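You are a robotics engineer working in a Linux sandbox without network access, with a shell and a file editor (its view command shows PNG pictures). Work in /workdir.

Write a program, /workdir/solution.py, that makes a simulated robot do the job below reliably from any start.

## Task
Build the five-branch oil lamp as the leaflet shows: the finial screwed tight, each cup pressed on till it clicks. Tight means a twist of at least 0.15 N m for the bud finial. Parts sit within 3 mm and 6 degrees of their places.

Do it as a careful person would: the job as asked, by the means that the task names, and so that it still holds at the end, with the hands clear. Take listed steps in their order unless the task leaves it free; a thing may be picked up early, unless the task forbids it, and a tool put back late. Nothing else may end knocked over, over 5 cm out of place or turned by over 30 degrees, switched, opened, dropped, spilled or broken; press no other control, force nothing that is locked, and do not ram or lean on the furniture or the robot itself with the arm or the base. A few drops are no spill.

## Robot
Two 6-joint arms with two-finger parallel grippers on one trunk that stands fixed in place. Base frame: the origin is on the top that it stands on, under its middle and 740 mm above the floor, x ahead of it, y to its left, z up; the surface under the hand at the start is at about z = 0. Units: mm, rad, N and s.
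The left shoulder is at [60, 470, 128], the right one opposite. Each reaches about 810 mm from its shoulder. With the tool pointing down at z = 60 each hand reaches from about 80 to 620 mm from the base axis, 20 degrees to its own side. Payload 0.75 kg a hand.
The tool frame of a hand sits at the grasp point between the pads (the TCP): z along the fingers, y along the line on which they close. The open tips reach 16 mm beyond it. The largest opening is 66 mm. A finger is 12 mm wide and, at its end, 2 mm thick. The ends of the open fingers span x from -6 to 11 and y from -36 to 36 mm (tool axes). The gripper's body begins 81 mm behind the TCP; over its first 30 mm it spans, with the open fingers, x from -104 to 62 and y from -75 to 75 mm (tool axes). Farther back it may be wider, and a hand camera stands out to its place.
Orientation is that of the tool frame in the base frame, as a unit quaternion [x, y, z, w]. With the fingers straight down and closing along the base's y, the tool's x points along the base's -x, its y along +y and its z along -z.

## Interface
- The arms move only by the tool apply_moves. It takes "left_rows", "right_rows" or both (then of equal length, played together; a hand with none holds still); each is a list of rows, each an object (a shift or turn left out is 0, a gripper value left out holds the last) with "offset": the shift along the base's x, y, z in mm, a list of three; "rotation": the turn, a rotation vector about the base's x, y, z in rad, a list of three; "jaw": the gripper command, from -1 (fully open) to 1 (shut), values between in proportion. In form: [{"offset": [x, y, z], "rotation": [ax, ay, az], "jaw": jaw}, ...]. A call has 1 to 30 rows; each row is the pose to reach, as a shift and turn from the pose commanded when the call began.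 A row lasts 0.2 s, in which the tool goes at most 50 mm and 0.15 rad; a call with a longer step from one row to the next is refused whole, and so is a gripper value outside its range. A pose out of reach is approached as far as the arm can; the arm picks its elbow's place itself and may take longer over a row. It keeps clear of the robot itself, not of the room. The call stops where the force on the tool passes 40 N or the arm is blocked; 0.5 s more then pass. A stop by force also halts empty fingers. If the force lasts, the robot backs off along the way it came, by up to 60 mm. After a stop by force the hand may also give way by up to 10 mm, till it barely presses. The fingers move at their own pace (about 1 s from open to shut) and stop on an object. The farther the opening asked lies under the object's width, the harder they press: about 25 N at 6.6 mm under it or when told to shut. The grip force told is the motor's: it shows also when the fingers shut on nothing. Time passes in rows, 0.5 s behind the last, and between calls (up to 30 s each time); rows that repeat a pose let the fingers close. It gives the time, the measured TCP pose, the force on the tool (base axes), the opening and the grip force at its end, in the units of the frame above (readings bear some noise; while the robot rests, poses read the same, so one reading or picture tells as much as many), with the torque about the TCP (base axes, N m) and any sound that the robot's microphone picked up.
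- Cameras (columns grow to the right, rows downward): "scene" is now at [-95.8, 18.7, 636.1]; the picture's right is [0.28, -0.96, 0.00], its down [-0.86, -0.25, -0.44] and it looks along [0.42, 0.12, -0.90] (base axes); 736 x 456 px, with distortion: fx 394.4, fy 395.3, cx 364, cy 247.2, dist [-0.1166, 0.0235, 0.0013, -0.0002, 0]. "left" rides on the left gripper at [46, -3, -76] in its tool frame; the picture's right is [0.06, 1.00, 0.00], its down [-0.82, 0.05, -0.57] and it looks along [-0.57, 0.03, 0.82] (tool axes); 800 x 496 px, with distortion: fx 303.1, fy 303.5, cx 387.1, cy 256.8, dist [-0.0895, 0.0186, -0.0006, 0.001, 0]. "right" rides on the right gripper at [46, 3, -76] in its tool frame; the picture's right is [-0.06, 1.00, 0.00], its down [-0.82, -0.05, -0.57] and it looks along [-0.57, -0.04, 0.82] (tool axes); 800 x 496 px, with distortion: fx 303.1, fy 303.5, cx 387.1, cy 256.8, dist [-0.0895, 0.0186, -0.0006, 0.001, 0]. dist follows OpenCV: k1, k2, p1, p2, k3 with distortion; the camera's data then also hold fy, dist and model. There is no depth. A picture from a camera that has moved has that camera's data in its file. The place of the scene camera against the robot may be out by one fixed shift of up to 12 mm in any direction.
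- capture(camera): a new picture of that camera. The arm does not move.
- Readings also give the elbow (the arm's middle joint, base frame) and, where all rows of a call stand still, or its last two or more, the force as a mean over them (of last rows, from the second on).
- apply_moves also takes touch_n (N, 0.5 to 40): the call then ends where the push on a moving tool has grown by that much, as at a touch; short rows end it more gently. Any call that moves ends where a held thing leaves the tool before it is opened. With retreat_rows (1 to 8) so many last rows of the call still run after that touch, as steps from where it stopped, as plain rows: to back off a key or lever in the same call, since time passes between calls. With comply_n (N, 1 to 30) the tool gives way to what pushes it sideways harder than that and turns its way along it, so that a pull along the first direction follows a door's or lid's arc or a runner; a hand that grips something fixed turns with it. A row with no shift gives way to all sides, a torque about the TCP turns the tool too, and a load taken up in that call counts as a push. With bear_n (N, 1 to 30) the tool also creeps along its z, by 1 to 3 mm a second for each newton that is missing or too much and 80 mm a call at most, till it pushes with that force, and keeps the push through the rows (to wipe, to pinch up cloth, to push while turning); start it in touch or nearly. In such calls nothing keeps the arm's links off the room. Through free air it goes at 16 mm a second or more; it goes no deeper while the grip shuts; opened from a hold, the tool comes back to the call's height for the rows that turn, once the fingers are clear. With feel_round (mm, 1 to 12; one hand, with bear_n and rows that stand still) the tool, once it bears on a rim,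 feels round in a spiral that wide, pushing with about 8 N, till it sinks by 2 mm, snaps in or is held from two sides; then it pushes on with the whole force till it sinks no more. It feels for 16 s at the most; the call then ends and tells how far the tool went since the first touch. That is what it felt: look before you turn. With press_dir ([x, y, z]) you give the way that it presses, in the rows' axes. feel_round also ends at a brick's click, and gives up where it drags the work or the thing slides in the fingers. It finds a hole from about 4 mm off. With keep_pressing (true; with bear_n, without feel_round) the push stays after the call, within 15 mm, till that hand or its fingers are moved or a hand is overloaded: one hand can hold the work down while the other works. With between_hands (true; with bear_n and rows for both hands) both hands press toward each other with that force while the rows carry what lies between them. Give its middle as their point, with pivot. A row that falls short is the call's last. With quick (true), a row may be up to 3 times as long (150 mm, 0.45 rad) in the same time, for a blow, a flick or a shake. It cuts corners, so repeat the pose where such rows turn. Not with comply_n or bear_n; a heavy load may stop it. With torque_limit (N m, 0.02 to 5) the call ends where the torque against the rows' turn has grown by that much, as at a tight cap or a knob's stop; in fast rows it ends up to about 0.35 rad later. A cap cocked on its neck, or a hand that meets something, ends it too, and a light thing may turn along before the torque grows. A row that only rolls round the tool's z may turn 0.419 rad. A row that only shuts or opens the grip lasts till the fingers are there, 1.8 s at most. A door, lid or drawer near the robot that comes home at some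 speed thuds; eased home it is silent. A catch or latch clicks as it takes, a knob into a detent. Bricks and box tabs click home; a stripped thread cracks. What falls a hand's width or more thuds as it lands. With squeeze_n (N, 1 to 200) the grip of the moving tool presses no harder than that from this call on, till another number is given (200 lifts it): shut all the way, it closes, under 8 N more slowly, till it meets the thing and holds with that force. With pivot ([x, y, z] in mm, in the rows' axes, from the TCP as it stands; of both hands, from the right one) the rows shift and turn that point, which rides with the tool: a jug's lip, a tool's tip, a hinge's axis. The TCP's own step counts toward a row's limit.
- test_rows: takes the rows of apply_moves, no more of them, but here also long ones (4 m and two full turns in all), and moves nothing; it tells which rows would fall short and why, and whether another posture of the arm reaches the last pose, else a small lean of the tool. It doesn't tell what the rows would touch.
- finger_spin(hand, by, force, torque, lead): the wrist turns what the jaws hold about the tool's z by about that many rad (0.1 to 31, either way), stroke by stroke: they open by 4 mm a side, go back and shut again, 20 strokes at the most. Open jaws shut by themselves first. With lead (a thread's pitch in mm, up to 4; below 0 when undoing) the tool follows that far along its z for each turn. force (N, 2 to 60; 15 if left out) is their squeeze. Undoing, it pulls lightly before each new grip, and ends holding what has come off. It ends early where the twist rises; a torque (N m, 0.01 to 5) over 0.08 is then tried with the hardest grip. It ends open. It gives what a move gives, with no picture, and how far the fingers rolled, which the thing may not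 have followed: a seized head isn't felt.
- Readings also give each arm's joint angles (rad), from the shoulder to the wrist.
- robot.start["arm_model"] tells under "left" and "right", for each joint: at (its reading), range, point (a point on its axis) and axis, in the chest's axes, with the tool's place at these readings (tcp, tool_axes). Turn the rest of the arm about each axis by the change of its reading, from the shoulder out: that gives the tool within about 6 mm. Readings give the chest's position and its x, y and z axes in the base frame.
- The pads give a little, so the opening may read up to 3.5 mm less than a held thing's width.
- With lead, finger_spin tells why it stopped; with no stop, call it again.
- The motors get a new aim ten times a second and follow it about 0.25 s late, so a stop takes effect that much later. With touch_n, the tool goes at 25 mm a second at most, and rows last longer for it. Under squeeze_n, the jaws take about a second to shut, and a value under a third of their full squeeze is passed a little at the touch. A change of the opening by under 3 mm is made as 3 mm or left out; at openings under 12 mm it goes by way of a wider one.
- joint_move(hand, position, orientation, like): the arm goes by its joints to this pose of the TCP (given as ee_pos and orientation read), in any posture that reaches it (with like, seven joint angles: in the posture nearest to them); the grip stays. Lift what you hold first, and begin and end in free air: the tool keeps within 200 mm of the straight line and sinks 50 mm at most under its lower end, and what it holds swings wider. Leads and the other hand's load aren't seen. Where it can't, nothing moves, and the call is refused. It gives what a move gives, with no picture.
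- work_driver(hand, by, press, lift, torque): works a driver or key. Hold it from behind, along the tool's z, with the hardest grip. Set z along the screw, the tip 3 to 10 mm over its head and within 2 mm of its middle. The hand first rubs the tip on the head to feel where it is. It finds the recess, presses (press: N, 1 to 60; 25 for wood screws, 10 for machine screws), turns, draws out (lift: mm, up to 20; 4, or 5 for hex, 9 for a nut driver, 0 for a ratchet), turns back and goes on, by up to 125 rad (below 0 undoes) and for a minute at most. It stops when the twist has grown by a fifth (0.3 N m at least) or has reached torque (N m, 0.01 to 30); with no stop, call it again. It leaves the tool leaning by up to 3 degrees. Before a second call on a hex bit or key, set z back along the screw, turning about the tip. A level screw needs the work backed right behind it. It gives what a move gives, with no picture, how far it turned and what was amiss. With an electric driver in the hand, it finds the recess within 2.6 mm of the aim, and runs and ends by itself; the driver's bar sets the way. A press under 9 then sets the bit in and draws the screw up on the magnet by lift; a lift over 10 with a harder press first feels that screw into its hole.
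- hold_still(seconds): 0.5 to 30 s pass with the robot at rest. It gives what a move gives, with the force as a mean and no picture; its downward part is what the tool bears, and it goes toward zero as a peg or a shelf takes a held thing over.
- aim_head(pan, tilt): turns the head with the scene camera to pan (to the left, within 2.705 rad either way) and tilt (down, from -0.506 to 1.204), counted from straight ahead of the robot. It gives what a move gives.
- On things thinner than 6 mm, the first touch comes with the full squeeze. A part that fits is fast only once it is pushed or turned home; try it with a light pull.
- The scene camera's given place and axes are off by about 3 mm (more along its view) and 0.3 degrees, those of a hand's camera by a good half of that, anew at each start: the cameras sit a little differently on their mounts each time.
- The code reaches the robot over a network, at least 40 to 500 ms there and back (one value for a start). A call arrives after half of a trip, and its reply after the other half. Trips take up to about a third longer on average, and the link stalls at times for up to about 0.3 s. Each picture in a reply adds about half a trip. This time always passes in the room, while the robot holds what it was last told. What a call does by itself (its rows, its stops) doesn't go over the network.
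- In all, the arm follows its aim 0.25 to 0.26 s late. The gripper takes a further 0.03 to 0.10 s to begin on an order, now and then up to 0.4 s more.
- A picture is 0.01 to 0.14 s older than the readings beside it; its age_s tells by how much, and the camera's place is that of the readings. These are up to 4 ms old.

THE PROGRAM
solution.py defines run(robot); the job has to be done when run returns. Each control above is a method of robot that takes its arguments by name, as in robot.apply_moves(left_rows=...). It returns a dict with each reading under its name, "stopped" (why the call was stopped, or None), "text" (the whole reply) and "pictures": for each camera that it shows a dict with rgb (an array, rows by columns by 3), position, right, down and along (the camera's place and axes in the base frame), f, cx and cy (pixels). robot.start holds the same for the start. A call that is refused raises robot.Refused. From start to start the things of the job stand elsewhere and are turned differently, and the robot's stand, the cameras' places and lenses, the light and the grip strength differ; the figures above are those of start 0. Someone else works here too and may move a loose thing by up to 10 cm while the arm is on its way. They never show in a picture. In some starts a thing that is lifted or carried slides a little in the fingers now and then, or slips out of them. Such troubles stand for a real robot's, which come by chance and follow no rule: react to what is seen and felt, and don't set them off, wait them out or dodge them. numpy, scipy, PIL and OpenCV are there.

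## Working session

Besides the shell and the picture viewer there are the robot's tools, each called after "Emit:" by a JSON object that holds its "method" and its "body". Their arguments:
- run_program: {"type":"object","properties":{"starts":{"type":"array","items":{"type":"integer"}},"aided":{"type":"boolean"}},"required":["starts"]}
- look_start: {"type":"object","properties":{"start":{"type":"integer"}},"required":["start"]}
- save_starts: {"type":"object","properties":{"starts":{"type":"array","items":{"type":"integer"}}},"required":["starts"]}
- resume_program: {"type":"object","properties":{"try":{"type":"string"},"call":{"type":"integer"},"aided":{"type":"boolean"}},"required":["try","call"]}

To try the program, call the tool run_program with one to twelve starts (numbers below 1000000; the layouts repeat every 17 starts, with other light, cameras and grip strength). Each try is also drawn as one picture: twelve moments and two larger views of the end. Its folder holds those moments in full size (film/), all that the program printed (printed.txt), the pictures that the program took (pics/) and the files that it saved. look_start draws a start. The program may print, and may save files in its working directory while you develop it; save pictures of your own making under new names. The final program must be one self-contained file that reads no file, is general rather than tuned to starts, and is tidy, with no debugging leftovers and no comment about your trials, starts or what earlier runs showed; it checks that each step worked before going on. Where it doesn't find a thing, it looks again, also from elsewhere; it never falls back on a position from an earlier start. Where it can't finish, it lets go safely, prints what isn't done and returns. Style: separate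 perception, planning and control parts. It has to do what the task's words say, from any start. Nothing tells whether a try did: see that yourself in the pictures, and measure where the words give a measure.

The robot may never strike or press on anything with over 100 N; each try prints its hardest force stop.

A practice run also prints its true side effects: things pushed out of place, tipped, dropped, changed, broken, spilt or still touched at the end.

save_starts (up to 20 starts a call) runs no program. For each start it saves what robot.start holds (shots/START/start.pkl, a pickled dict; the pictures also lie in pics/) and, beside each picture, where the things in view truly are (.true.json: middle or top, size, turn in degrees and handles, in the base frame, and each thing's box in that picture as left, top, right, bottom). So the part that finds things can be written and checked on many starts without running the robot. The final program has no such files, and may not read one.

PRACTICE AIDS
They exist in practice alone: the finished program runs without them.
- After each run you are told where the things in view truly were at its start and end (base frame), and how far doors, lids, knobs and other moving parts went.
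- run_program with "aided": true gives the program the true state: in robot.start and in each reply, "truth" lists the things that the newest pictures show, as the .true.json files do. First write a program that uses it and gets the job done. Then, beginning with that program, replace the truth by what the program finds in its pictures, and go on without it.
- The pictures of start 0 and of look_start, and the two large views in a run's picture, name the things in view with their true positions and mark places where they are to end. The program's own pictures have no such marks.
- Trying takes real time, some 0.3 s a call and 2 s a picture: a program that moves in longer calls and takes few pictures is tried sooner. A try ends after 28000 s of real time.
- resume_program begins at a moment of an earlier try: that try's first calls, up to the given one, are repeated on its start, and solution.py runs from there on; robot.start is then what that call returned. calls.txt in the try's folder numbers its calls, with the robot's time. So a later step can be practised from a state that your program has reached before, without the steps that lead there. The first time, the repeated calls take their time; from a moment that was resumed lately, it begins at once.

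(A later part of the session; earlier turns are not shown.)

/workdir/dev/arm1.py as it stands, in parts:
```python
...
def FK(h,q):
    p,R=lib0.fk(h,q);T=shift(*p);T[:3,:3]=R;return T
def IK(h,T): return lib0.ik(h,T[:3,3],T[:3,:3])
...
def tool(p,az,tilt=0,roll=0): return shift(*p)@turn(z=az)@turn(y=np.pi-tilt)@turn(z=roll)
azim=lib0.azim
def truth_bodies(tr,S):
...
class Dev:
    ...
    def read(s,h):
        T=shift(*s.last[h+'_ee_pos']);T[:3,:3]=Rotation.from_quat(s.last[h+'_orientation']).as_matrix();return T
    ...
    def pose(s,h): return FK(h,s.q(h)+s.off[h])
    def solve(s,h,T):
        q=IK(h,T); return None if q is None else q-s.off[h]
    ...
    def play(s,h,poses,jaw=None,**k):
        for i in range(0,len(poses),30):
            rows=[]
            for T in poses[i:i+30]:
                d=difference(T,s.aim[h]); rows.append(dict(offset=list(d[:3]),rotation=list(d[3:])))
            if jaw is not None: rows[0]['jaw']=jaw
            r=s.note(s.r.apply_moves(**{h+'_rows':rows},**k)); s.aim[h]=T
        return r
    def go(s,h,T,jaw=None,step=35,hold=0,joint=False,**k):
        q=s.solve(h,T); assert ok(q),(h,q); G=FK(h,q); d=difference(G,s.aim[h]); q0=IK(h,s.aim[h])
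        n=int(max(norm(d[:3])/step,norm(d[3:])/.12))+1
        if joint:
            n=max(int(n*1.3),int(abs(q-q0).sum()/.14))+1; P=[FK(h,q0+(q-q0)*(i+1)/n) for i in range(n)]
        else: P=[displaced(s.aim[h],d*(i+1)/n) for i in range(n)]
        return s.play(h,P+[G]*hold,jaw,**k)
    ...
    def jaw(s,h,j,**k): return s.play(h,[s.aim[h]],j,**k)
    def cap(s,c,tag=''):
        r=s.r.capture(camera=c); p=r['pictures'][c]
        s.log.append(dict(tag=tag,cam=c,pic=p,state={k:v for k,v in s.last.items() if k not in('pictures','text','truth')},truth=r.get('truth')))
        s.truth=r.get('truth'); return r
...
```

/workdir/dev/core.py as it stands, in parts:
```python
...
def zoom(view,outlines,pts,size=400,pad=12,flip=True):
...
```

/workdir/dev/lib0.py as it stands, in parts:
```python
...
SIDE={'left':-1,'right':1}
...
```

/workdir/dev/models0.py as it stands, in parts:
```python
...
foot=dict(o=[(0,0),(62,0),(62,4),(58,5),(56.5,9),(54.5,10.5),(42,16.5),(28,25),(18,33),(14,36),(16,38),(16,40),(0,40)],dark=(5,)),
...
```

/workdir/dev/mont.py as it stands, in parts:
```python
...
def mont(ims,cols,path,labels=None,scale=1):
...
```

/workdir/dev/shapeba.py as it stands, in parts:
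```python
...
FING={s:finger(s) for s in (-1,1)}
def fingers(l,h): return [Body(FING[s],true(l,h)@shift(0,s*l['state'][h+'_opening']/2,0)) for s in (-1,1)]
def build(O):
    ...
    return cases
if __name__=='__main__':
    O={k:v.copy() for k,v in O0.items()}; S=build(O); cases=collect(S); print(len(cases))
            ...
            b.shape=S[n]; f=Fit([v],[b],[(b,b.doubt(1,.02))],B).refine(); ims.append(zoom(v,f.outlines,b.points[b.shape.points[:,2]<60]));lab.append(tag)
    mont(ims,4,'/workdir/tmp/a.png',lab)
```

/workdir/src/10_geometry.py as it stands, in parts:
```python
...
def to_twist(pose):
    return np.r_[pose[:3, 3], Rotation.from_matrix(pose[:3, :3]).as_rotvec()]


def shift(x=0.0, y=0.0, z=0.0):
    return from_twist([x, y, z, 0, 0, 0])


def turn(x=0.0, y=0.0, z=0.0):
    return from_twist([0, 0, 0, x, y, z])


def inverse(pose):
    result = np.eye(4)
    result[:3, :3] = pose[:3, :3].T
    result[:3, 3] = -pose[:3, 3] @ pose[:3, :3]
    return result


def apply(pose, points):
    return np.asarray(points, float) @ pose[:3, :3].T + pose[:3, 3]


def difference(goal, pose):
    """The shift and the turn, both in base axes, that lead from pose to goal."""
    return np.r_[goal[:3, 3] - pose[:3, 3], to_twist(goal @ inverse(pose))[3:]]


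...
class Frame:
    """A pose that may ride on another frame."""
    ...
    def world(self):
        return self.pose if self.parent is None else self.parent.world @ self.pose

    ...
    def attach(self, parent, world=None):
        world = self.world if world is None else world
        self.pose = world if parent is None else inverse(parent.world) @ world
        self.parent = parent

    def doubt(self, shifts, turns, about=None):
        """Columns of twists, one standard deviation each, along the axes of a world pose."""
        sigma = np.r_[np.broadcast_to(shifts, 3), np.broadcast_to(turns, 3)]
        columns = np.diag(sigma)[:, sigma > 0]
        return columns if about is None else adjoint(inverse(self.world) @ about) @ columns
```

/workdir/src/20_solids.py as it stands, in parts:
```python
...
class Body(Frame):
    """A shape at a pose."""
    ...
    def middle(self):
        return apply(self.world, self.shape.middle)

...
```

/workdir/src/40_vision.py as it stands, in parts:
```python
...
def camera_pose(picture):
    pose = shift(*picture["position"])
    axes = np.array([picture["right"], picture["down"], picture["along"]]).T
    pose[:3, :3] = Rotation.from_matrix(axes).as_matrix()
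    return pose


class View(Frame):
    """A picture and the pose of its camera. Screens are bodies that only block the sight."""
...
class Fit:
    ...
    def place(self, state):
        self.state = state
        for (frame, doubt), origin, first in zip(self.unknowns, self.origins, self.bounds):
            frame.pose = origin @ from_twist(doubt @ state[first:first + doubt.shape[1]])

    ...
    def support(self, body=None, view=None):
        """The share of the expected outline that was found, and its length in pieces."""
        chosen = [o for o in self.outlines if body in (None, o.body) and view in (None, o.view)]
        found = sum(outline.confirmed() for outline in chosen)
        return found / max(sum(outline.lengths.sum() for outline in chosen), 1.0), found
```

```bash
cd /workdir/dev; cat > ident.py <<'E'
from arm1 import *
for s in (6,3,11):
    R=pickle.load(open(f'/workdir/runs/006_start{s}/rec.pkl','rb'))
    print(s,time.strftime('%X',time.gmtime(R[0]['real'])),time.strftime('%X',time.gmtime(R[-1]['real'])),[round(R[i+1]['real']-R[i]['real'],1) for i in range(10)])
    for h in ('left','right'):
        prev=None
        for r in (R[:26] if s==6 else R[:7:2])+R[-2:]:
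            T=shift(*r['state'][h+'_ee_pos']);T[:3,:3]=Rotation.from_quat(r['state'][h+'_orientation']).as_matrix()
            q=r['Q'][h][-1]; dq=0*q if prev is None else q-prev; prev=q
            print(h[0],r['kind'][0],r['kind'][1],r['state']['clock'],np.int32(np.round(dq*1000)),(1000*(q-IK(h,T))).round(1),difference(FK(h,q),T)[:3].round(1))
E
python ident.py
```

```text
6 00:19:39 00:23:08 [1.1, 1.6, 2.3, 4.1, 6.9, 12.9, 2.2, 1.1, 2.7, 2.1]
l start 0 11.2 [0 0 0 0 0 0] [ 15.6 -15.8  16.7 -97.5 -28.6  95.8] [-1.8  0.3  4.7]
l hold 0.5 12.6 [0 0 0 0 0 0] [ 15.2 -14.9  15.3 -96.5 -28.1  94.6] [-1.5  0.1  4.8]
l hold 1 14.4 [0 0 0 0 0 0] [ 15.1 -14.   14.3 -96.2 -28.   94.1] [-1.3 -0.1  4.8]
l hold 2 17.3 [0 0 0 0 0 0] [  14.9  -12.8   12.9 -102.1  -26.4   99.9] [-0.8 -0.   4.6]
l hold 4 22.1 [0 0 0 0 0 0] [  14.2  -11.    12.4 -100.5  -27.6   97.9] [-0.4 -0.2  4.2]
l hold 8 31.0 [0 0 0 0 0 0] [  15.8   -8.3   10.1 -110.5  -25.4  110.3] [-0.2 -0.6  3.6]
l hold 16 47.9 [0 0 0 0 0 0] [ 13.9  -4.6   9.3 -99.6 -24.5  98. ] [ 0.1 -0.8  2.1]
l move 4 49.5 [-8  5  8  6 -1 -3] [ 10.7   1.1   9.3 -95.7 -17.   99.8] [ 0.8  0.4 -1.7]
l hold 0.5 50.8 [0 0 0 0 0 0] [  12.     0.8    9.7 -103.3  -19.2  109.1] [ 0.8  0.2 -1.4]
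l hold 3 54.7 [0 0 0 0 0 0] [  12.8    2.3    6.8 -101.5  -18.1  105.4] [ 0.8 -0.6 -1. ]
l move 4 56.3 [-3  1  4 -1 -1 -1] [  13.3    2.7    8.5 -109.5  -18.9  115. ] [ 0.8 -0.2 -1.8]
l move 2 57.6 [62  2 29  3 -1 22] [ 11.8   5.5   3.1 -91.6 -16.9  92.4] [ 1.1 -1.5 -1. ]
l move 4 59.4 [-34  -4 -53  68  -7  -2] [  8.6   1.5  -3.2 -81.6 -22.6  83.7] [ 2.9 -2.4  4.1]
l hold 0.5 60.7 [0 0 0 0 0 0] [  8.4   2.4  -3.5 -83.2 -18.3  86. ] [ 2.8 -2.   3.2]
l move 1 61.8 [-7  1  2 69  4 -6] [  8.5   2.9  -0.3 -82.3 -14.5  88.2] [ 2.1 -0.8  0.6]
l move 2 63.0 [ -1  40   2 -45 -53 -58] [  9.1  21.5   0.7 -96.1 -21.   88.4] [ 2.8 -2.6 -7.4]
l move 2 64.3 [ -1  21 -10  -6  10   9] [  7.7  18.9  -7.8 -93.3 -11.2  92.6] [ 3.5 -2.8 -4.1]
l hold 0.5 65.6 [0 0 0 0 0 0] [   8.6   17.6   -6.8 -102.1  -10.4  100.9] [ 3.3 -2.4 -4.1]
l hold 3 69.5 [0 0 0 0 0 0] [   9.8   16.6   -4.1 -105.   -12.1  104.4] [ 2.7 -2.2 -4.5]
l move 2 70.8 [  9  -5  56 -15   9  27] [  8.1  10.3  10.1 -88.8 -15.6  89.6] [ 0.8  0.9 -6.8]
l move 4 72.5 [-14  -9  -7 -13   6  -1] [  7.3   1.1   3.8 -93.4 -24.7  93. ] [ 3.  -0.8  1.5]
l move 1 73.5 [24 29 -2 -9 19  4] [  9.8  18.1  -0.3 -75.2 -13.5  72.7] [ 1.3 -2.1 -6.3]
l hold 0.5 74.9 [0 0 0 0 0 0] [  8.8  16.6   1.2 -72.  -16.3  70.8] [ 1.5 -1.9 -5.8]
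l move 2 76.1 [  4   2 -23 -38 -17  18] [  7.3  16.1  -3.3 -82.  -25.6  81.4] [ 3.6 -3.6 -2.2]
l move 4 77.8 [-24 -10 -52 -22   8  -1] [  6.3   7.   -6.  -89.5 -18.2  92.5] [ 4.  -2.5  2.3]
l move 2 79.0 [-9 43 13  0  3 -7] [  12.6   19.5    7.7 -101.7  -18.7  104.2] [ 0.6 -1.3 -9.5]
l hold 0.5 216.3 [  18 -104   55   72  -28   18] [  12.9   -1.    11.2 -122.   -24.5  129.1] [ 0.7  0.3 -0.8]
l hold 20 237.2 [0 0 0 0 0 0] [  12.7    2.     6.7 -119.4  -22.4  125. ] [ 1.2 -0.6 -0.5]
r start 0 11.2 [0 0 0 0 0 0] [  6.9  15.2 -20.9  -7.3   6.2  -1.8] [ 1.3  3.9 -0.4]
r hold 0.5 12.6 [0 0 0 0 0 0] [  6.9  14.7 -20.2  -7.3   6.   -1.8] [ 1.2  3.8 -0.4]
r hold 1 14.4 [0 0 0 0 0 0] [  7.1  13.1 -17.8  -8.2   3.5  -1.7] [ 1.2  3.7 -0.4]
r hold 2 17.3 [0 0 0 0 0 0] [  6.8  12.5 -17.4  -8.1   3.6  -2. ] [ 1.2  3.5 -0.3]
r hold 4 22.1 [0 0 0 0 0 0] [  6.9  12.1 -17.4  -8.1   4.   -1.9] [ 1.1  3.4 -0.1]
r hold 8 31.0 [0 0 0 0 0 0] [  6.4  11.4 -18.1  -8.1   5.4  -2.3] [1.1 3.1 0.4]
r hold 16 47.9 [0 0 0 0 0 0] [  5.7   9.  -17.4  -7.2   4.4  -3. ] [1.1 2.9 1.2]
r move 4 49.5 [  0  -7 -29  -8  -1   2] [ 1.8  1.2 -9.5 -5.5  2.4 -3.3] [1.  0.7 2.3]
r hold 0.5 50.8 [0 0 0 0 0 0] [ 1.5  0.2 -6.1 -5.5 -0.1 -2. ] [1.  0.5 1.7]
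r hold 3 54.7 [0 0 0 0 0 0] [ 1.7  0.9 -5.6 -6.5  1.3 -1.9] [0.9 0.2 1.2]
r move 4 56.3 [ -1  -1  26   4  14 -10] [ 2.  -2.4  5.8 -5.9  5.1 -4.5] [-1.2 -2.  -0.8]
r move 2 57.6 [  6 -17   0   2  -5   4] [  6.7 -17.7   2.9  -5.8  -1.5   2.4] [-2.8 -0.6  6.7]
r move 4 59.4 [ 25 -29   3   2  39 -24] [  9.  -28.7   7.8  -5.6  -0.1  -1.4] [-5.1 -2.2  9.7]
r hold 0.5 60.7 [0 0 0 0 0 0] [  7.9 -28.7   8.1  -3.8  -1.3  -2.3] [-4.9 -2.1  9.6]
r move 1 61.8 [21  9  8 -4 18  0] [  9.  -18.1   3.1  -7.    8.5  -1.3] [-4.5 -2.1  6.6]
r move 2 63.0 [-50  42  -4 -28  15  -9] [ 2.5  5.9 -3.5 -9.8  3.2  2.5] [ 1.1 -0.1 -1.5]
r move 2 64.3 [  3  -2  -1 -26 -69   6] [  5.2  -1.3   2.8  -9.6 -10.    0.1] [ 0.6  1.3 -0.3]
r hold 0.5 65.6 [0 0 0 0 0 0] [ 4.9 -2.1  4.7 -8.8 -9.2 -0.1] [ 0.2  0.9 -0.5]
r hold 3 69.5 [0 0 0 0 0 0] [ 3.9 -4.   9.  -7.9 -9.9 -1. ] [-0.1  0.1 -1. ]
r move 2 70.8 [  0   7   0  15  -1 -10] [ 3.6  3.5  5.9 -3.6 -1.2 -0.5] [-0.9  0.2 -3.3]
r move 4 72.5 [-5  3 -1  3 -3 17] [ 1.7  1.6  5.2 -5.5 -1.5  3.3] [-0.  -0.6 -2.2]
r move 1 73.5 [ 16 -78  -4  -2 -43  13] [  3.8 -36.    9.5  -8.7 -19.4   2.9] [-1.4 -1.8 13. ]
r hold 0.5 74.9 [0 0 0 0 0 0] [  3.5 -34.1  10.3  -8.8 -17.6   2.5] [-1.4 -2.1 11.9]
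r move 2 76.1 [-21   8  -1  15 -21  -8] [  0.4 -25.5   9.8  -5.5 -11.1  -0.1] [-1.  -2.6  8.3]
r move 4 77.8 [ -7  33   0   1  -5 125] [ 0.3  4.9  7.  -5.3 -4.8  4.8] [ 1.  -0.2 -4.3]
r move 2 79.0 [ 26   3 -17  -7   7 -63] [ 5.6  3.5 -2.3 -6.8 -1.4 -3.8] [-0.2  1.5 -0.8]
r hold 0.5 216.3 [-16 -77  88  43   1 -85] [ 3.4 -9.4 10.4 -4.5 -3.7  0.4] [-1.8 -1.3  0.7]
r hold 20 237.2 [0 0 0 0 0 0] [ 4.  -7.7  4.1 -7.1 -4.6  2.7] [-0.7 -0.4  2. ]
3 00:19:36 00:22:45 [1.7, 1.3, 2.1, 4.1, 6.3, 12.7, 2.0, 1.0, 2.7, 2.1]
l start 0 8.6 [0 0 0 0 0 0] [ 15.  -19.1   9.4 -80.6 -19.   83.5] [-2.3 -0.4  7.9]
l hold 1 11.3 [0 0 0 0 0 0] [ 12.9 -17.9   6.8 -79.1 -17.4  83.3] [-1.3 -0.3  8.2]
l hold 4 18.6 [0 0 0 0 0 0] [ 13.4 -14.4   3.  -84.4 -14.   89.1] [-0.8 -0.8  7.7]
l hold 16 43.9 [0 0 0 0 0 0] [ 12.   -7.2   3.2 -83.1 -16.6  87.8] [ 0.1 -1.1  4.7]
l hold 0.5 191.8 [ 17  13  20  70 -50  18] [  8.9  -5.8   8.2 -86.3 -11.1  97.3] [-0.2  1.1  0.8]
l hold 20 212.4 [0 0 0 0 0 0] [  9.7  -2.6   2.6 -90.1 -12.4  98.2] [ 0.6 -0.4  1.9]
r start 0 8.6 [0 0 0 0 0 0] [  6.8   7.3   0.2 -15.5  -5.4  -0.8] [ 1.2  1.2 -3.4]
r hold 1 11.3 [0 0 0 0 0 0] [  7.2   6.2   1.6 -15.5  -5.8  -0.4] [ 0.9  1.1 -3.4]
r hold 4 18.6 [0 0 0 0 0 0] [  7.4   4.3   4.7 -15.5  -7.   -0.3] [ 0.5  0.8 -3.5]
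r hold 16 43.9 [0 0 0 0 0 0] [  8.1   0.1   5.5 -15.4  -8.   -1.3] [ 0.   0.7 -1.9]
r hold 0.5 191.8 [  -5 -108   68    9  -53  -41] [  8.8 -19.9  15.4 -15.2  -7.    2.2] [-2.9 -2.4  3.5]
r hold 20 212.4 [0 0 0 0 0 0] [  8.3 -15.7  12.4 -16.9 -12.    4.1] [-1.2 -1.2  2.7]
11 00:19:39 00:22:44 [0.9, 1.3, 2.0, 4.6, 6.3, 13.4, 2.5, 0.9, 2.6, 2.4]
l start 0 10.2 [0 0 0 0 0 0] [  17.8  -11.5   13.9 -110.9  -29.1  111.5] [-1.3 -0.6  4. ]
l hold 1 12.8 [0 0 0 0 0 0] [  17.5   -9.9   11.7 -110.2  -28.6  110.6] [-0.9 -1.   4.1]
l hold 4 19.9 [0 0 0 0 0 0] [  17.4   -6.8    7.7 -109.1  -25.3  110.8] [-0.5 -1.6  3.9]
l hold 16 45.0 [0 0 0 0 0 0] [  17.1    1.1    4.2 -113.4  -22.4  115.2] [ 0.4 -2.2  1.4]
l hold 0.5 183.3 [ 17  13  20  70 -50  18] [  12.5   -2.8   14.  -119.2  -20.9  124.6] [-0.   1.3 -1.7]
l hold 20 203.8 [0 0 0 0 0 0] [  13.6   -1.     9.4 -117.8  -22.4  121.6] [ 0.3 -0.2 -0.3]
r start 0 10.2 [0 0 0 0 0 0] [  6.5   8.1   1.1 -13.7  -7.9  -1. ] [ 1.3  1.7 -4. ]
r hold 1 12.8 [0 0 0 0 0 0] [  6.7   6.9   0.8 -12.7  -9.2  -0.8] [ 1.2  2.  -3.4]
r hold 4 19.9 [0 0 0 0 0 0] [  7.6   4.7   0.3 -13.6  -8.3   0.2] [ 0.8  1.9 -2.3]
r hold 16 45.0 [0 0 0 0 0 0] [  8.3   2.   -0.5 -14.4  -6.7   1. ] [ 0.4  1.6 -0.9]
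r hold 0.5 183.3 [  -5 -108   68    9  -53  -41] [ 10.9 -11.7   7.8 -17.4  -7.1   6.9] [-1.8 -0.4  2.4]
r hold 20 203.8 [0 0 0 0 0 0] [ 12.   -8.3   2.8 -17.3 -10.    7.9] [-1.   1.3  2.6]
```

```bash
cd /workdir/dev; python -c "import matplotlib; print(matplotlib.__version__)"; cat > ident.py <<'E'
from arm1 import *
def rd(st,h): T=shift(*st[h+'_ee_pos']);T[:3,:3]=Rotation.from_quat(st[h+'_orientation']).as_matrix();return T
def load(s,h):
    R=pickle.load(open(f'/workdir/runs/006_start{s}/rec.pkl','rb')); S0=rd(pickle.load(open(f'/workdir/shots/{s}/start.pkl','rb')),h)
    C=np.eye(4); C[:3,:3]=S0[:3,:3].T@turn(y=np.pi)[:3,:3]
    return R,[FK(h,r['Q'][h][-1])@C for r in R],[rd(r['state'],h) for r in R]
def plot(series,w=1500,hh=170,rng=None):
    im=np.full((hh,w,3),255,np.uint8); m=rng or max(abs(y).max() for x,y in series)
    cv2.line(im,(0,hh//2),(w,hh//2),(200,200,200))
    for (x,y),c in zip(series,[(255,0,0),(0,0,255),(0,150,0),(0,0,0)]):
        P=np.int32(np.c_[x/x.max()*(w-10)+5,hh/2-y/m*(hh/2-4)]); cv2.polylines(im,[P],False,c,1,cv2.LINE_AA)
        for p in P: cv2.circle(im,tuple(p),2,c,-1)
    cv2.putText(im,f'{m:.1f}',(60,14),0,.5,(0,0,0)); im[-1]=0
    return im
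if __name__=='__main__':
    ims=[]
    for j in range(6):
        ser=[]
        for s in (6,3,11):
            h='right'; R,A,T=load(s,h); off=np.mean([difference(a,t)[:3] for a,t in zip(A,T)],0)
            if j==0: print(s,off,np.mean([difference(a,t)[3:]*1000 for a,t in zip(A,T)],0))
            qa=np.array([IK(h,shift(*-off)@a) for a in A]); q=np.array([IK(h,t) for t in T]); ser.append((np.arange(len(q)),1000*(qa-q)[:,j]))
            if s==6: dq=np.r_[0,np.diff(qa[:,j])]*1000
        m=max(abs(y).max() for x,y in ser); im=plot([ser[0],ser[2]],hh=230)
        for i,v in enumerate(dq):
            x=int(i/(len(dq)-1)*1490+5); cv2.line(im,(x,115),(x,int(115-v/m*111)),(0,170,0),1)
        ims.append(im)
    mont(ims,1,'/workdir/tmp/a.png')
E
python ident.py
```

```text
6 [-0.48 -0.31  4.24] [ 13.89 -15.51  -1.84]
3 [-0.2  -0.04  1.91] [  9.27 -18.93  -0.39]
11 [0.56 1.   2.28] [ 13.49 -17.64  -2.65]Traceback (most recent call last):
  File "<string>", line 1, in <module>
    import matplotlib; print(matplotlib.__version__)
    ^^^^^^^^^^^^^^^^^
ModuleNotFoundError: No module named 'matplotlib'
```

View /workdir/tmp/a.png

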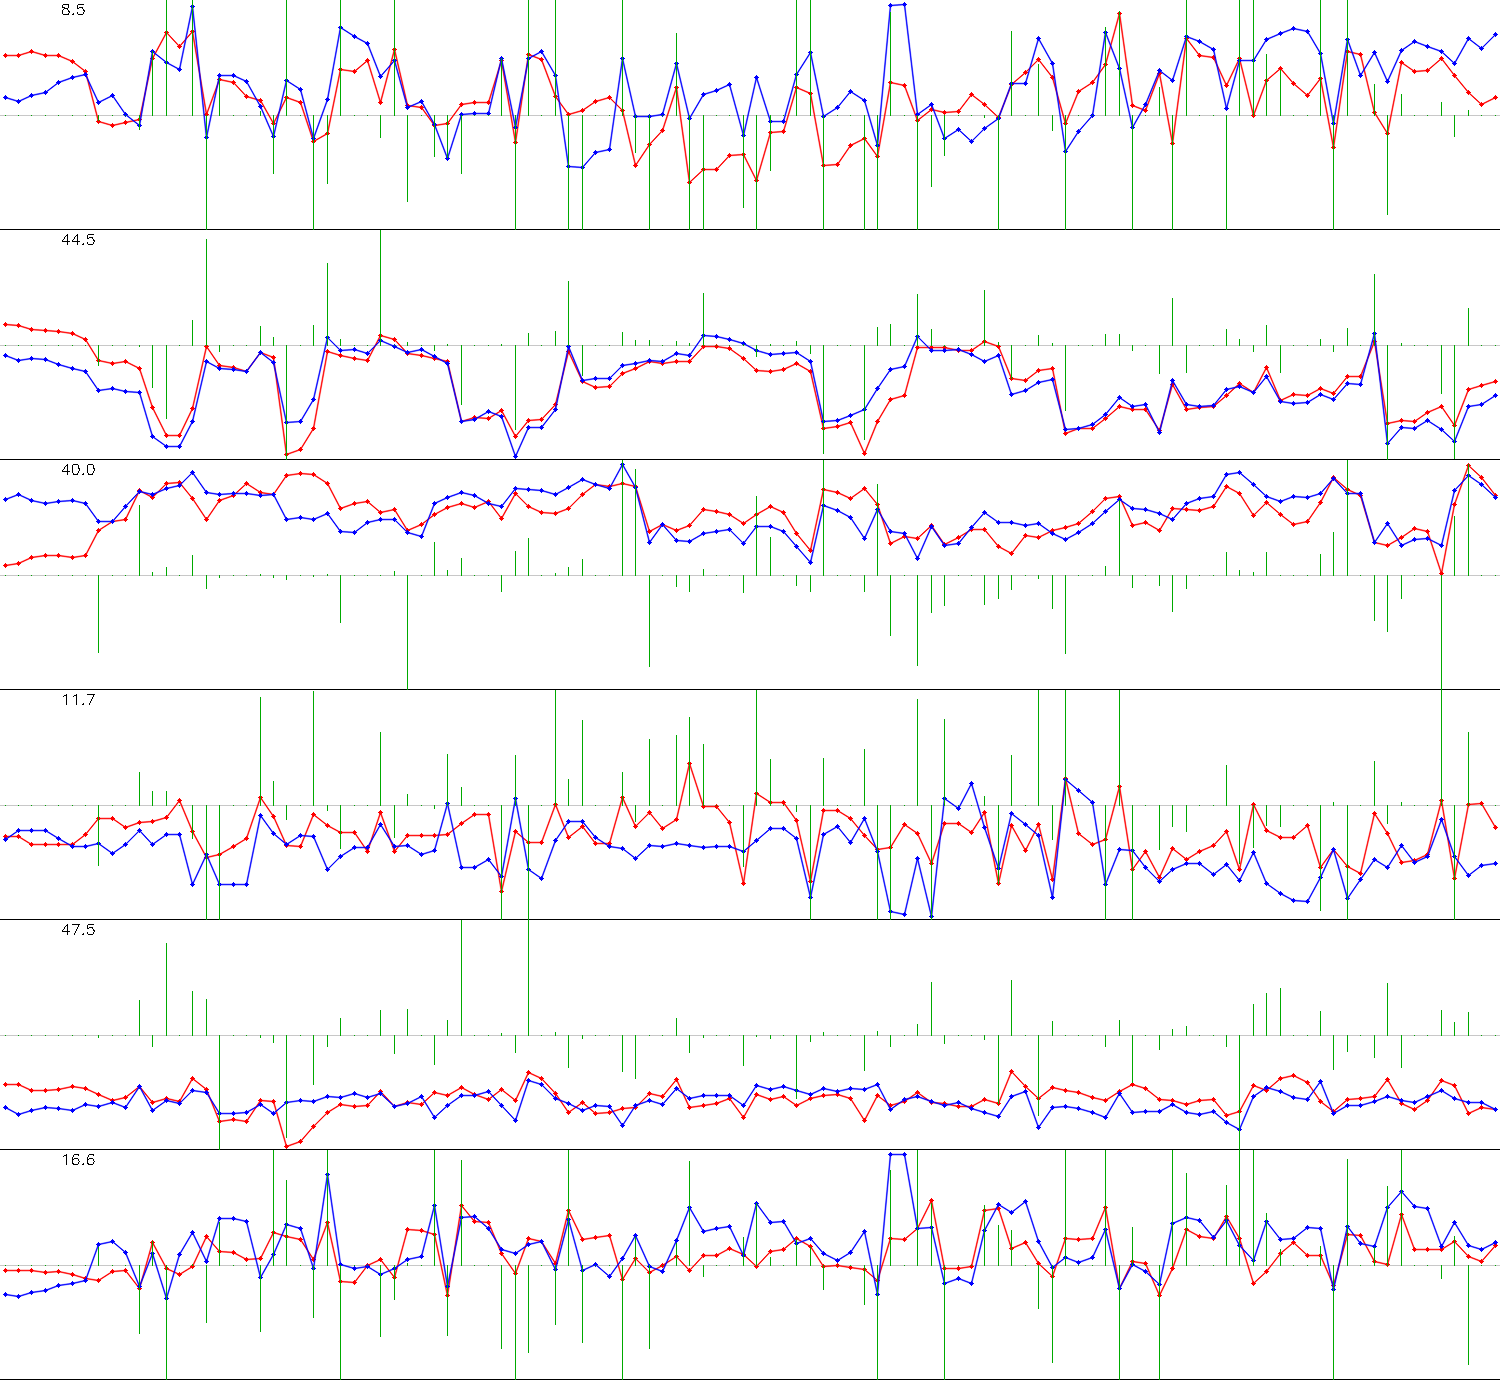

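```bash
cd /workdir; cat > dev/exp.py <<'E'
from arm1 import *
S=dict(foot=FOOT,bulb=BULB,hub=HUB,banded=BANDED,bowl=BOWL,finial=FINIAL,cup=CUP,branch=BRANCH)
other={'left':'right','right':'left'}
K=np.array([1,1,1,57.3,57.3,57.3])
class Exp(Dev):
    def __init__(s,robot):
        super().__init__(robot); s.hand={h:Frame(s.pose(h)) for h in other}; s.ims=[]
    def note(s,r):
        super().note(r)
        for h in other: s.hand[h].pose=s.pose(h)
        return r
    def save(s):
        super().save()
        for i in range(0,len(s.ims),20): mont([a for a,b in s.ims[i:i+20]],4,f'z{i//20}.png',[b for a,b in s.ims[i:i+20]])
    def park(s,h): p=[300,-300*lib0.SIDE[h],270]; s.go(h,tool(p,azim(h,p)),joint=True)
    def view(s,h,tag=''):
        p=s.cap(h,tag)['pictures'][h]; v=View(p,s.pose(h)@inverse(s.read(h))@camera_pose(p))
        v.screens=[Body(FINGERS[k],s.pose(g)@shift(0,k*s.last[g+'_opening']/2,0)) for k in(-1,1) for g in other]
        return v
    def find(s,n,near): return min([b for b in truth_bodies(s.truth,S) if b.shape is S[n]],key=lambda b:norm(b.middle[:2]-near[:2]))
    def watch(s,h,P,back=170,tilt=.75,daz=0): s.go(h,tool(P,azim(h,P)+daz,tilt)@shift(46/89*(back-89),0,-76/89*(back-89)),joint=True,hold=2)
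    def f(s,h): return np.array(s.last[h+'_wrist_force'])
    def trim(s,h,T,point=(0,0,0),tol=.35,n=8,ztol=1.5):
        for i in range(n+1):
            e=apply(T,point)-apply(s.pose(h),point); print('   trim',e,end='')
            if norm(e[:2])<tol and abs(e[2])<ztol or i==n: break
            s.play(h,[shift(*.7*e)@s.aim[h]]*2)
        print()
    def by(s,h,dx=0,dy=0,dz=0,n=3,hold=1,**k): return s.play(h,[shift(*np.array([dx,dy,dz])*min(1,(i+1)/n))@s.aim[h] for i in range(n+hold)],**k)
    def pick(s,h,n,near,G,pre=70,**k):
        "G(body)->tool pose"
        b=Body(S[n],shift(*near)); s.go(h,shift(z=pre+60)@G(b),joint=True,jaw=-1)
        s.view(h,'above'); b=s.find(n,near)
        for i in range(3):
            s.go(h,shift(z=pre)@G(b),joint=True); s.go(h,shift(z=6)@G(b),step=15,hold=2); v=s.view(h,'at'); c=s.find(n,b.middle)
            if norm(c.middle-b.middle)<5: break
            print('moved'); s.by(h,dz=pre); b=c
        f=Fit([v],[b],[(b,b.doubt(2.5,[.01,.01,.02]))]).solve(); print('pick',n,f.support(),difference(b.pose,c.pose)*K)
        s.go(h,G(b),step=4); s.trim(h,G(b),tol=.7); s.jaw(h,1,**k); print('opening',s.last[h+'_opening'],s.last[h+'_gripper_force']); b.attach(s.hand[h]); s.by(h,dz=70,n=6)
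        v=s.view(h,'held'); o=b.pose; f=Fit([v],[b],[(b,b.doubt(1.5,.03))]).solve(); print('held',f.support(),to_twist(inverse(o)@b.pose)*K); s.ims.append((zoom(v,f.outlines,b.points),'held'))
        return b
    def measure(s,h,b,base,place,tag='',both=True,bodies=None):
        V=[s.view(g,tag) for g in ((h,other[h]) if both else (h,))]; B=[b]+(bodies or [base])
        U=[(base,base.doubt(2,[.015,.015,.01])),(b,b.doubt(.7,.02))]+[(v,v.doubt(2,.008)) for v in V[1:]]
        for v in V[1:]: Fit([v],B,U[2:]).solve()
        f=Fit(V,B,U).solve(); e=to_twist(inverse(place())@b.world); W=b.world; P=place()
        print(tag,'rel',(W[:3,3]-P[:3,3]),'axis',(W[:2,2])*57.3,'base',base.world[:3,3],base.world[:2,2]*57.3,'sup',[round(f.support(x,v)[0],2) for v in V for x in (b,base)],'F',s.f(h))
        for v in V: s.ims.append((zoom(v,f.outlines,np.r_[b.points,P[None,:3,3]-[0,0,15]]),tag))
        return W[:3,3]-P[:3,3]
E
cat > solution.py <<'E'
import sys; sys.path.insert(0,'/workdir/dev')
from exp import *
def run(robot):
    d=Exp(robot)
    try: main(d)
    finally: d.save()
def main(d):
    d.park('left'); d.park('right')
    h='right'; P=[200,-12,0]; a=azim(h,P)
    d.go(h,tool([200,-12,240],a),joint=True); v=d.view(h,'rod'); foot=d.find('foot',P)
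    Fit([v],[foot],[(foot,foot.doubt(2,[.005,.005,0]))]).solve(); print(foot.pose)
    G=tool(apply(foot.pose,[0,0,185]),a)@shift(-2.5); d.go(h,G,step=12); d.trim(h,G)
    d.note(d.r.hold_still(seconds=2)); print(d.last[h+'_mean force'])
    d.jaw(h,1); print(d.last[h+'_opening']); d.by(h,dz=40,n=6); d.note(d.r.hold_still(seconds=2)); print(d.last[h+'_mean force'],d.pose(h)[:3,3]); d.view(h,'lifted'); print(d.truth[0])
    d.go(h,tool([250,-50,215],a+1),step=10); d.note(d.r.hold_still(seconds=2)); print(d.last[h+'_mean force'],d.pose(h)[:3,3]); d.view(h,'lifted'); print(d.truth[0])
    d.go(h,tool([250,-50,179],a+1),step=4); print(d.f(h),d.pose(h)[:3,3]); d.jaw(h,-1); d.by(h,dz=60); d.view(h,'set'); print(d.truth[0]); foot=d.find('foot',P); d.park(h)
    h='left'; tilt=.58
    b=d.pick(h,'bulb',[503,254,0],lambda b:tool(apply(b.world,[0,0,22]),azim(h,b.middle),tilt)@shift(-2.5,0,-8))
    R=apply(foot.world,[0,0,200]); place=lambda:foot.world@shift(z=200)
    def goal(dx,dy,dz):
        T=tool([0,0,0],azim(h,R),tilt)@b.pose; w=np.cross(T[:3,2],UP); T=turn(*w)@T; T[:3,3]=place()[:3,3]+[dx,dy,dz]; return T@inverse(b.pose)
    d.by(h,dz=190,n=8); d.go(h,goal(0,0,30),joint=True); d.watch('right',R,daz=.7)
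    d.go(h,goal(0,0,6),step=8,hold=2); d.measure(h,b,foot,place,'first')
    for off in (2.5,1.7,1.1,.6,0):
        d.trim(h,goal(off,0,4),b.pose[:3,3]); d.measure(h,b,foot,place,f'above {off}')
        d.by(h,dz=-12,n=6); e=d.measure(h,b,foot,place,f'down {off}')
        if e[2]>-4: d.by(h,dz=-10,n=5); e=d.measure(h,b,foot,place,f'down2 {off}')
        if e[2]<-4: break
        d.by(h,dz=28,n=4)
    else: return
    for i in range(4): d.by(h,dz=-28,n=6); d.measure(h,b,foot,place,f'slide {i}')
    d.jaw(h,-1); d.view(h,'released'); print(d.truth[:2])
    d.go(h,d.pose(h)@shift(z=-80),step=15); d.by(h,dz=100)
E
```

```text
(no output)
```

Emit:
{"method": "run_program", "body": {"starts": [6], "aided": true}}

```text
start 6: the program ran to its end; ended at 138 s after 88 calls; force stops 0; side effects: none; picture: runs/007_start6/film.png
truly, at the start (base frame, mm): lamp foot middle [200.0, -12.0, 100.0], turned 55.0 degrees; bulb stem middle [503.0, 254.0, 22.0], turned 129.0 degrees; five-hole hub middle [491.0, 103.0, 16.0], turned -92.0 degrees; banded stem middle [317.0, -132.0, 26.0], turned -136.0 degrees; top bowl middle [353.0, -202.0, 11.0], turned 13.0 degrees; scroll branch middle [374.0, 145.0, 14.0], turned -28.0 degrees; scroll branch middle [164.0, 133.0, 14.0], turned 141.0 degrees; scroll branch middle [280.0, 355.0, 8.0], turned -176.0 degrees; scroll branch middle [343.0, 8.0, 14.0], turned -124.0 degrees; scroll branch middle [209.0, 234.0, 14.0], turned -129.0 degrees; bud finial middle [186.0, -161.0, 26.0], turned 12.0 degrees; wick cup middle [395.0, -87.0, 13.0], turned 165.0 degrees; wick cup middle [389.0, -320.0, 13.0], turned -147.0 degrees; wick cup middle [448.0, -14.0, 13.0], turned 81.0 degrees; wick cup middle [229.0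, -322.0, 13.0], turned 139.0 degrees; wick cup middle [470.0, -365.0, 13.0], turned -177.0 degrees
truly, at the end (base frame, mm): lamp foot middle [243.0, -53.0, 100.0], turned 113.0 degrees; bulb stem middle [243.0, -53.0, 62.0], turned 96.0 degrees; five-hole hub middle [491.0, 103.0, 16.0], turned -92.0 degrees; banded stem middle [317.0, -132.0, 26.0], turned -136.0 degrees; top bowl middle [353.0, -202.0, 11.0], turned 13.0 degrees; scroll branch middle [374.0, 145.0, 14.0], turned -28.0 degrees; scroll branch middle [164.0, 133.0, 14.0], turned 141.0 degrees; scroll branch middle [280.0, 355.0, 8.0], turned -176.0 degrees; scroll branch middle [343.0, 8.0, 14.0], turned -124.0 degrees; scroll branch middle [209.0, 234.0, 14.0], turned -129.0 degrees; bud finial middle [186.0, -161.0, 26.0], turned 12.0 degrees; wick cup middle [395.0, -87.0, 13.0], turned 165.0 degrees; wick cup middle [389.0, -320.0, 13.0], turned -147.0 degrees; wick cup middle [448.0, -14.0, 13.0], turned 81.0 degrees; wick cup middle [229.0, -322.0, 13.0], turned 139.0 degrees; wick cup middle [470.0, -365.0, 13.0], turned -177.0 degrees
-6.75  2.03  3.93] axis [ 1.21 -0.32] base [245.28 -54.24   0.6 ] [ 0.2  -0.33] sup [np.float64(0.93), np.float64(0.86), np.float64(0.93), np.float64(0.95)] F [ 1.6 -3.9  2.9]
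   trim [ 9.25 -2.03  0.07]   trim [ 1.95 -1.94  0.72]   trim [0.3  0.06 0.77]
above 2.5 rel [ 2.22 -0.02  3.13] axis [ 1.21 -0.32] base [244.97 -54.1    0.58] [ 0.24 -0.39] sup [np.float64(0.93), np.float64(0.84), np.float64(0.97), np.float64(0.96)] F [-5.9 13.5 -7.8]
down 2.5 rel [ 4.3  -1.86  0.12] axis [ 3.47 -1.82] base [245.05 -54.82  -0.54] [ 0.18 -0.3 ] sup [np.float64(0.56), np.float64(0.76), np.float64(0.72), np.float64(0.94)] F [ 4.  -9.7 12.6]
down2 2.5 rel [ 3.9  -0.16  0.19] axis [ 4.68 -4.84] base [245.08 -54.8    0.06] [ 0.24 -0.38] sup [np.float64(0.91), np.float64(0.71), np.float64(0.94), np.float64(0.96)] F [  3.5 -11.1  15.1]
   trim [-0.15 -4.3  -7.63]   trim [-0.69 -2.54 -6.26]   trim [-1.41 -0.16 -2.55]   trim [-0.74  0.78 -1.46]   trim [-0.16  0.79  1.17]   trim [-0.07  0.78  1.67]   trim [0.27 0.75 2.34]   trim [0.44 0.58 2.66]   trim [ 0.74 -0.67  3.19]
above 1.7 rel [0.43 1.06 0.78] axis [ 5.45 -7.47] base [245.37 -54.4    0.22] [ 0.24 -0.48] sup [np.float64(0.93), np.float64(0.84), np.float64(0.95), np.float64(0.95)] F [-2.4  5.4 -4.6]
down 1.7 rel [-0.73  1.91 -5.69] axis [  8.21 -13.88] base [245.29 -54.67  -0.49] [ 0.23 -0.42] sup [np.float64(0.7), np.float64(0.83), np.float64(0.94), np.float64(0.94)] F [  2.6 -10.1   9.7]
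slide 0 rel [-0.93  2.47 -6.26] axis [  7.69 -13.47] base [244.96 -54.66   0.33] [ 0.3  -0.48] sup [np.float64(0.9), np.float64(0.62), np.float64(0.94), np.float64(0.94)] F [ 0.8 -5.7 20.7]
slide 1 rel [ -2.24   3.01 -50.74] axis [  8.31 -15.9 ] base [245.52 -54.76   0.14] [ 0.14 -0.25] sup [np.float64(0.31), np.float64(0.83), np.float64(0.43), np.float64(0.89)] F [-0.6 -5.1  5. ]
slide 2 rel [ -2.34   3.65 -78.08] axis [  7.94 -15.41] base [244.89 -54.51   0.66] [ 0.16 -0.37] sup [np.float64(0.32), np.float64(0.82), np.float64(0.36), np.float64(0.89)] F [-0.2 -5.3  4.5]
slide 3 rel [  -2.58    3.22 -106.54] axis [  8.05 -14.25] base [244.91 -54.24   0.77] [ 0.14 -0.32] sup [np.float64(0.27), np.float64(0.81), np.float64(0.4), np.float64(0.91)] F [-0.2 -6.   4.5]
[{'name': 'lamp foot', 'centre': [243.0, -53.0, 100.0], 'size': [124.0, 124.0, 200.0], 'yaw': 113.0, 'tilt': 0, 'foot_top_z': [0.0, 200.0]}, {'name': 'bulb stem', 'centre': [243.0, -53.0, 62.0], 'size': [36.0, 36.0, 44.0], 'yaw': 96.0, 'tilt': 0, 'foot_top_z': [40.0, 84.0]}]
```

```bash
cd /workdir/runs/007_start6; head -30 printed.txt | cut -c1-300
```

```text
[[  0.57  -0.82   0.   199.07]
 [  0.82   0.57   0.   -13.32]
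 [ -0.    -0.     1.     0.94]
 [  0.     0.     0.     1.  ]]
   trim [-1.58 -0.43 12.3 ]   trim [-1.38 -0.45  4.  ]   trim [-0.8   0.76  3.29]   trim [0.7  0.04 0.7 ]   trim [ 0.81 -0.36  0.21]   trim [ 1.   -0.06 -0.2 ]   trim [ 1.1  -0.26 -0.79]   trim [ 0.2  -0.07 -1.11]
[0.18, 1.66, -1.95]
5.3
[-4.71, -14.22, -20.43] [199.63 -11.71 224.08]
{'name': 'lamp foot', 'centre': [199.0, -13.0, 136.0], 'size': [124.0, 124.0, 200.0], 'yaw': 55.0, 'tilt': 0, 'foot_top_z': [35.0, 237.0]}
[4.44, 10.15, -9.52] [251.04 -46.15 191.67]
{'name': 'lamp foot', 'centre': [248.0, -50.0, 104.0], 'size': [124.0, 124.0, 200.0], 'yaw': 113.0, 'tilt': 4, 'foot_top_z': [-1.0, 208.0]}
[-3.2  1.4 18.2] [243.95 -50.46 189.3 ]
{'name': 'lamp foot', 'centre': [243.0, -53.0, 100.0], 'size': [124.0, 124.0, 200.0], 'yaw': 113.0, 'tilt': 0, 'foot_top_z': [0.0, 200.0]}
pick bulb (np.float64(0.9193247487868969), np.float64(312.87785584242374)) [-0.91 -0.22  0.13  0.21 -0.13 -0.  ]
   trim [ 0.03 -1.43 -8.28]   trim [ 0.61 -1.65 -3.49]   trim [ 0.81 -0.15  0.1 ]   trim [ 1.02 -0.1   0.5 ]   trim [ 1.21 -0.12  1.  ]   trim [1.19 0.07 1.09]   trim [1.31 0.23 1.19]   trim [1.01 0.23 1.08]   trim [-0.55  0.51 -0.74]
opening 35.3 32.7
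held (np.float64(0.9143837601924268), np.float64(315.56582097219484)) [-1.2   0.03  0.67 -0.54  0.78 -0.  ]
first rel [-6.75  2.03  3.93] axis [ 1.21 -0.32] base [245.28 -54.24   0.6 ] [ 0.2  -0.33] sup [np.float64(0.93), np.float64(0.86), np.float64(0.93), np.float64(0.95)] F [ 1.6 -3.9  2.9]
   trim [ 9.25 -2.03  0.07]   trim [ 1.95 -1.94  0.72]   trim [0.3  0.06 0.77]
above 2.5 rel [ 2.22 -0.02  3.13] axis [ 1.21 -0.32] base [244.97 -54.1    0.58] [ 0.24 -0.39] sup [np.float64(0.93), np.float64(0.84), np.float64(0.97), np.float64(0.96)] F [-5.9 13.5 -7.8]
down 2.5 rel [ 4.3  -1.86  0.12] axis [ 3.47 -1.82] base [245.05 -54.82  -0.54] [ 0.18 -0.3 ] sup [np.float64(0.56), np.float64(0.76), np.float64(0.72), np.float64(0.94)] F [ 4.  -9.7 12.6]
down2 2.5 rel [ 3.9  -0.16  0.19] axis [ 4.68 -4.84] base [245.08 -54.8    0.06] [ 0.24 -0.38] sup [np.float64(0.91), np.float64(0.71), np.float64(0.94), np.float64(0.96)] F [  3.5 -11.1  15.1]
   trim [-0.15 -4.3  -7.63]   trim [-0.69 -2.54 -6.26]   trim [-1.41 -0.16 -2.55]   trim [-0.74  0.78 -1.46]   trim [-0.16  0.79  1.17]   trim [-0.07  0.78  1.67]   trim [0.27 0.75 2.34]   trim [0.44 0.58 2.66]   trim [ 0.74 -0.67  3.19]
above 1.7 rel [0.43 1.06 0.78] axis [ 5.45 -7.47] base [245.37 -54.4    0.22] [ 0.24 -0.48] sup [np.float64(0.93), np.float64(0.84), np.float64(0.95), np.float64(0.95)] F [-2.4  5.4 -4.6]
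down 1.7 rel [-0.73  1.91 -5.69] axis [  8.21 -13.88] base [245.29 -54.67  -0.49] [ 0.23 -0.42] sup [np.float64(0.7), np.float64(0.83), np.float64(0.94), np.float64(0.94)] F [  2.6 -10.1   9.7]
slide 0 rel [-0.93  2.47 -6.26] axis [  7.69 -13.47] base [244.96 -54.66   0.33] [ 0.3  -0.48] sup [np.float64(0.9), np.float64(0.62), np.float64(0.94), np.float64(0.94)] F [ 0.8 -5.7 20.7]
slide 1 rel [ -2.24   3.01 -50.74] axis [  8.31 -15.9 ] base [245.52 -54.76   0.14] [ 0.14 -0.25] sup [np.float64(0.31), np.float64(0.83), np.float64(0.43), np.float64(0.89)] F [-0.6 -5.1  5. ]
slide 2 rel [ -2.34   3.65 -78.08] axis [  7.94 -15.41] base [244.89 -54.51   0.66] [ 0.16 -0.37] sup [np.float64(0.32), np.float64(0.82), np.float64(0.36), np.float64(0.89)] F [-0.2 -5.3  4.5]
slide 3 rel [  -2.58    3.22 -106.54] axis [  8.05 -14.25] base [244.91 -54.24   0.77] [ 0.14 -0.32] sup [np.float64(0.27), np.float64(0.81), np.float64(0.4), np.float64(0.91)] F [-0.2 -6.   4.5]
[{'name': 'lamp foot', 'centre': [243.0, -53.0, 100.0], 'size': [124.0, 124.0, 200.0], 'yaw': 113.0, 'tilt': 0, 'foot_top_z': [0.0, 200.0]}, {'name': 'bulb stem', 'centre': [243.0, -53.0, 62.0], 'size': [36.0, 36.0, 44.0], 'yaw': 96.0, 'tilt': 0, 'foot_top_z': [40.0, 84.0]}]
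```

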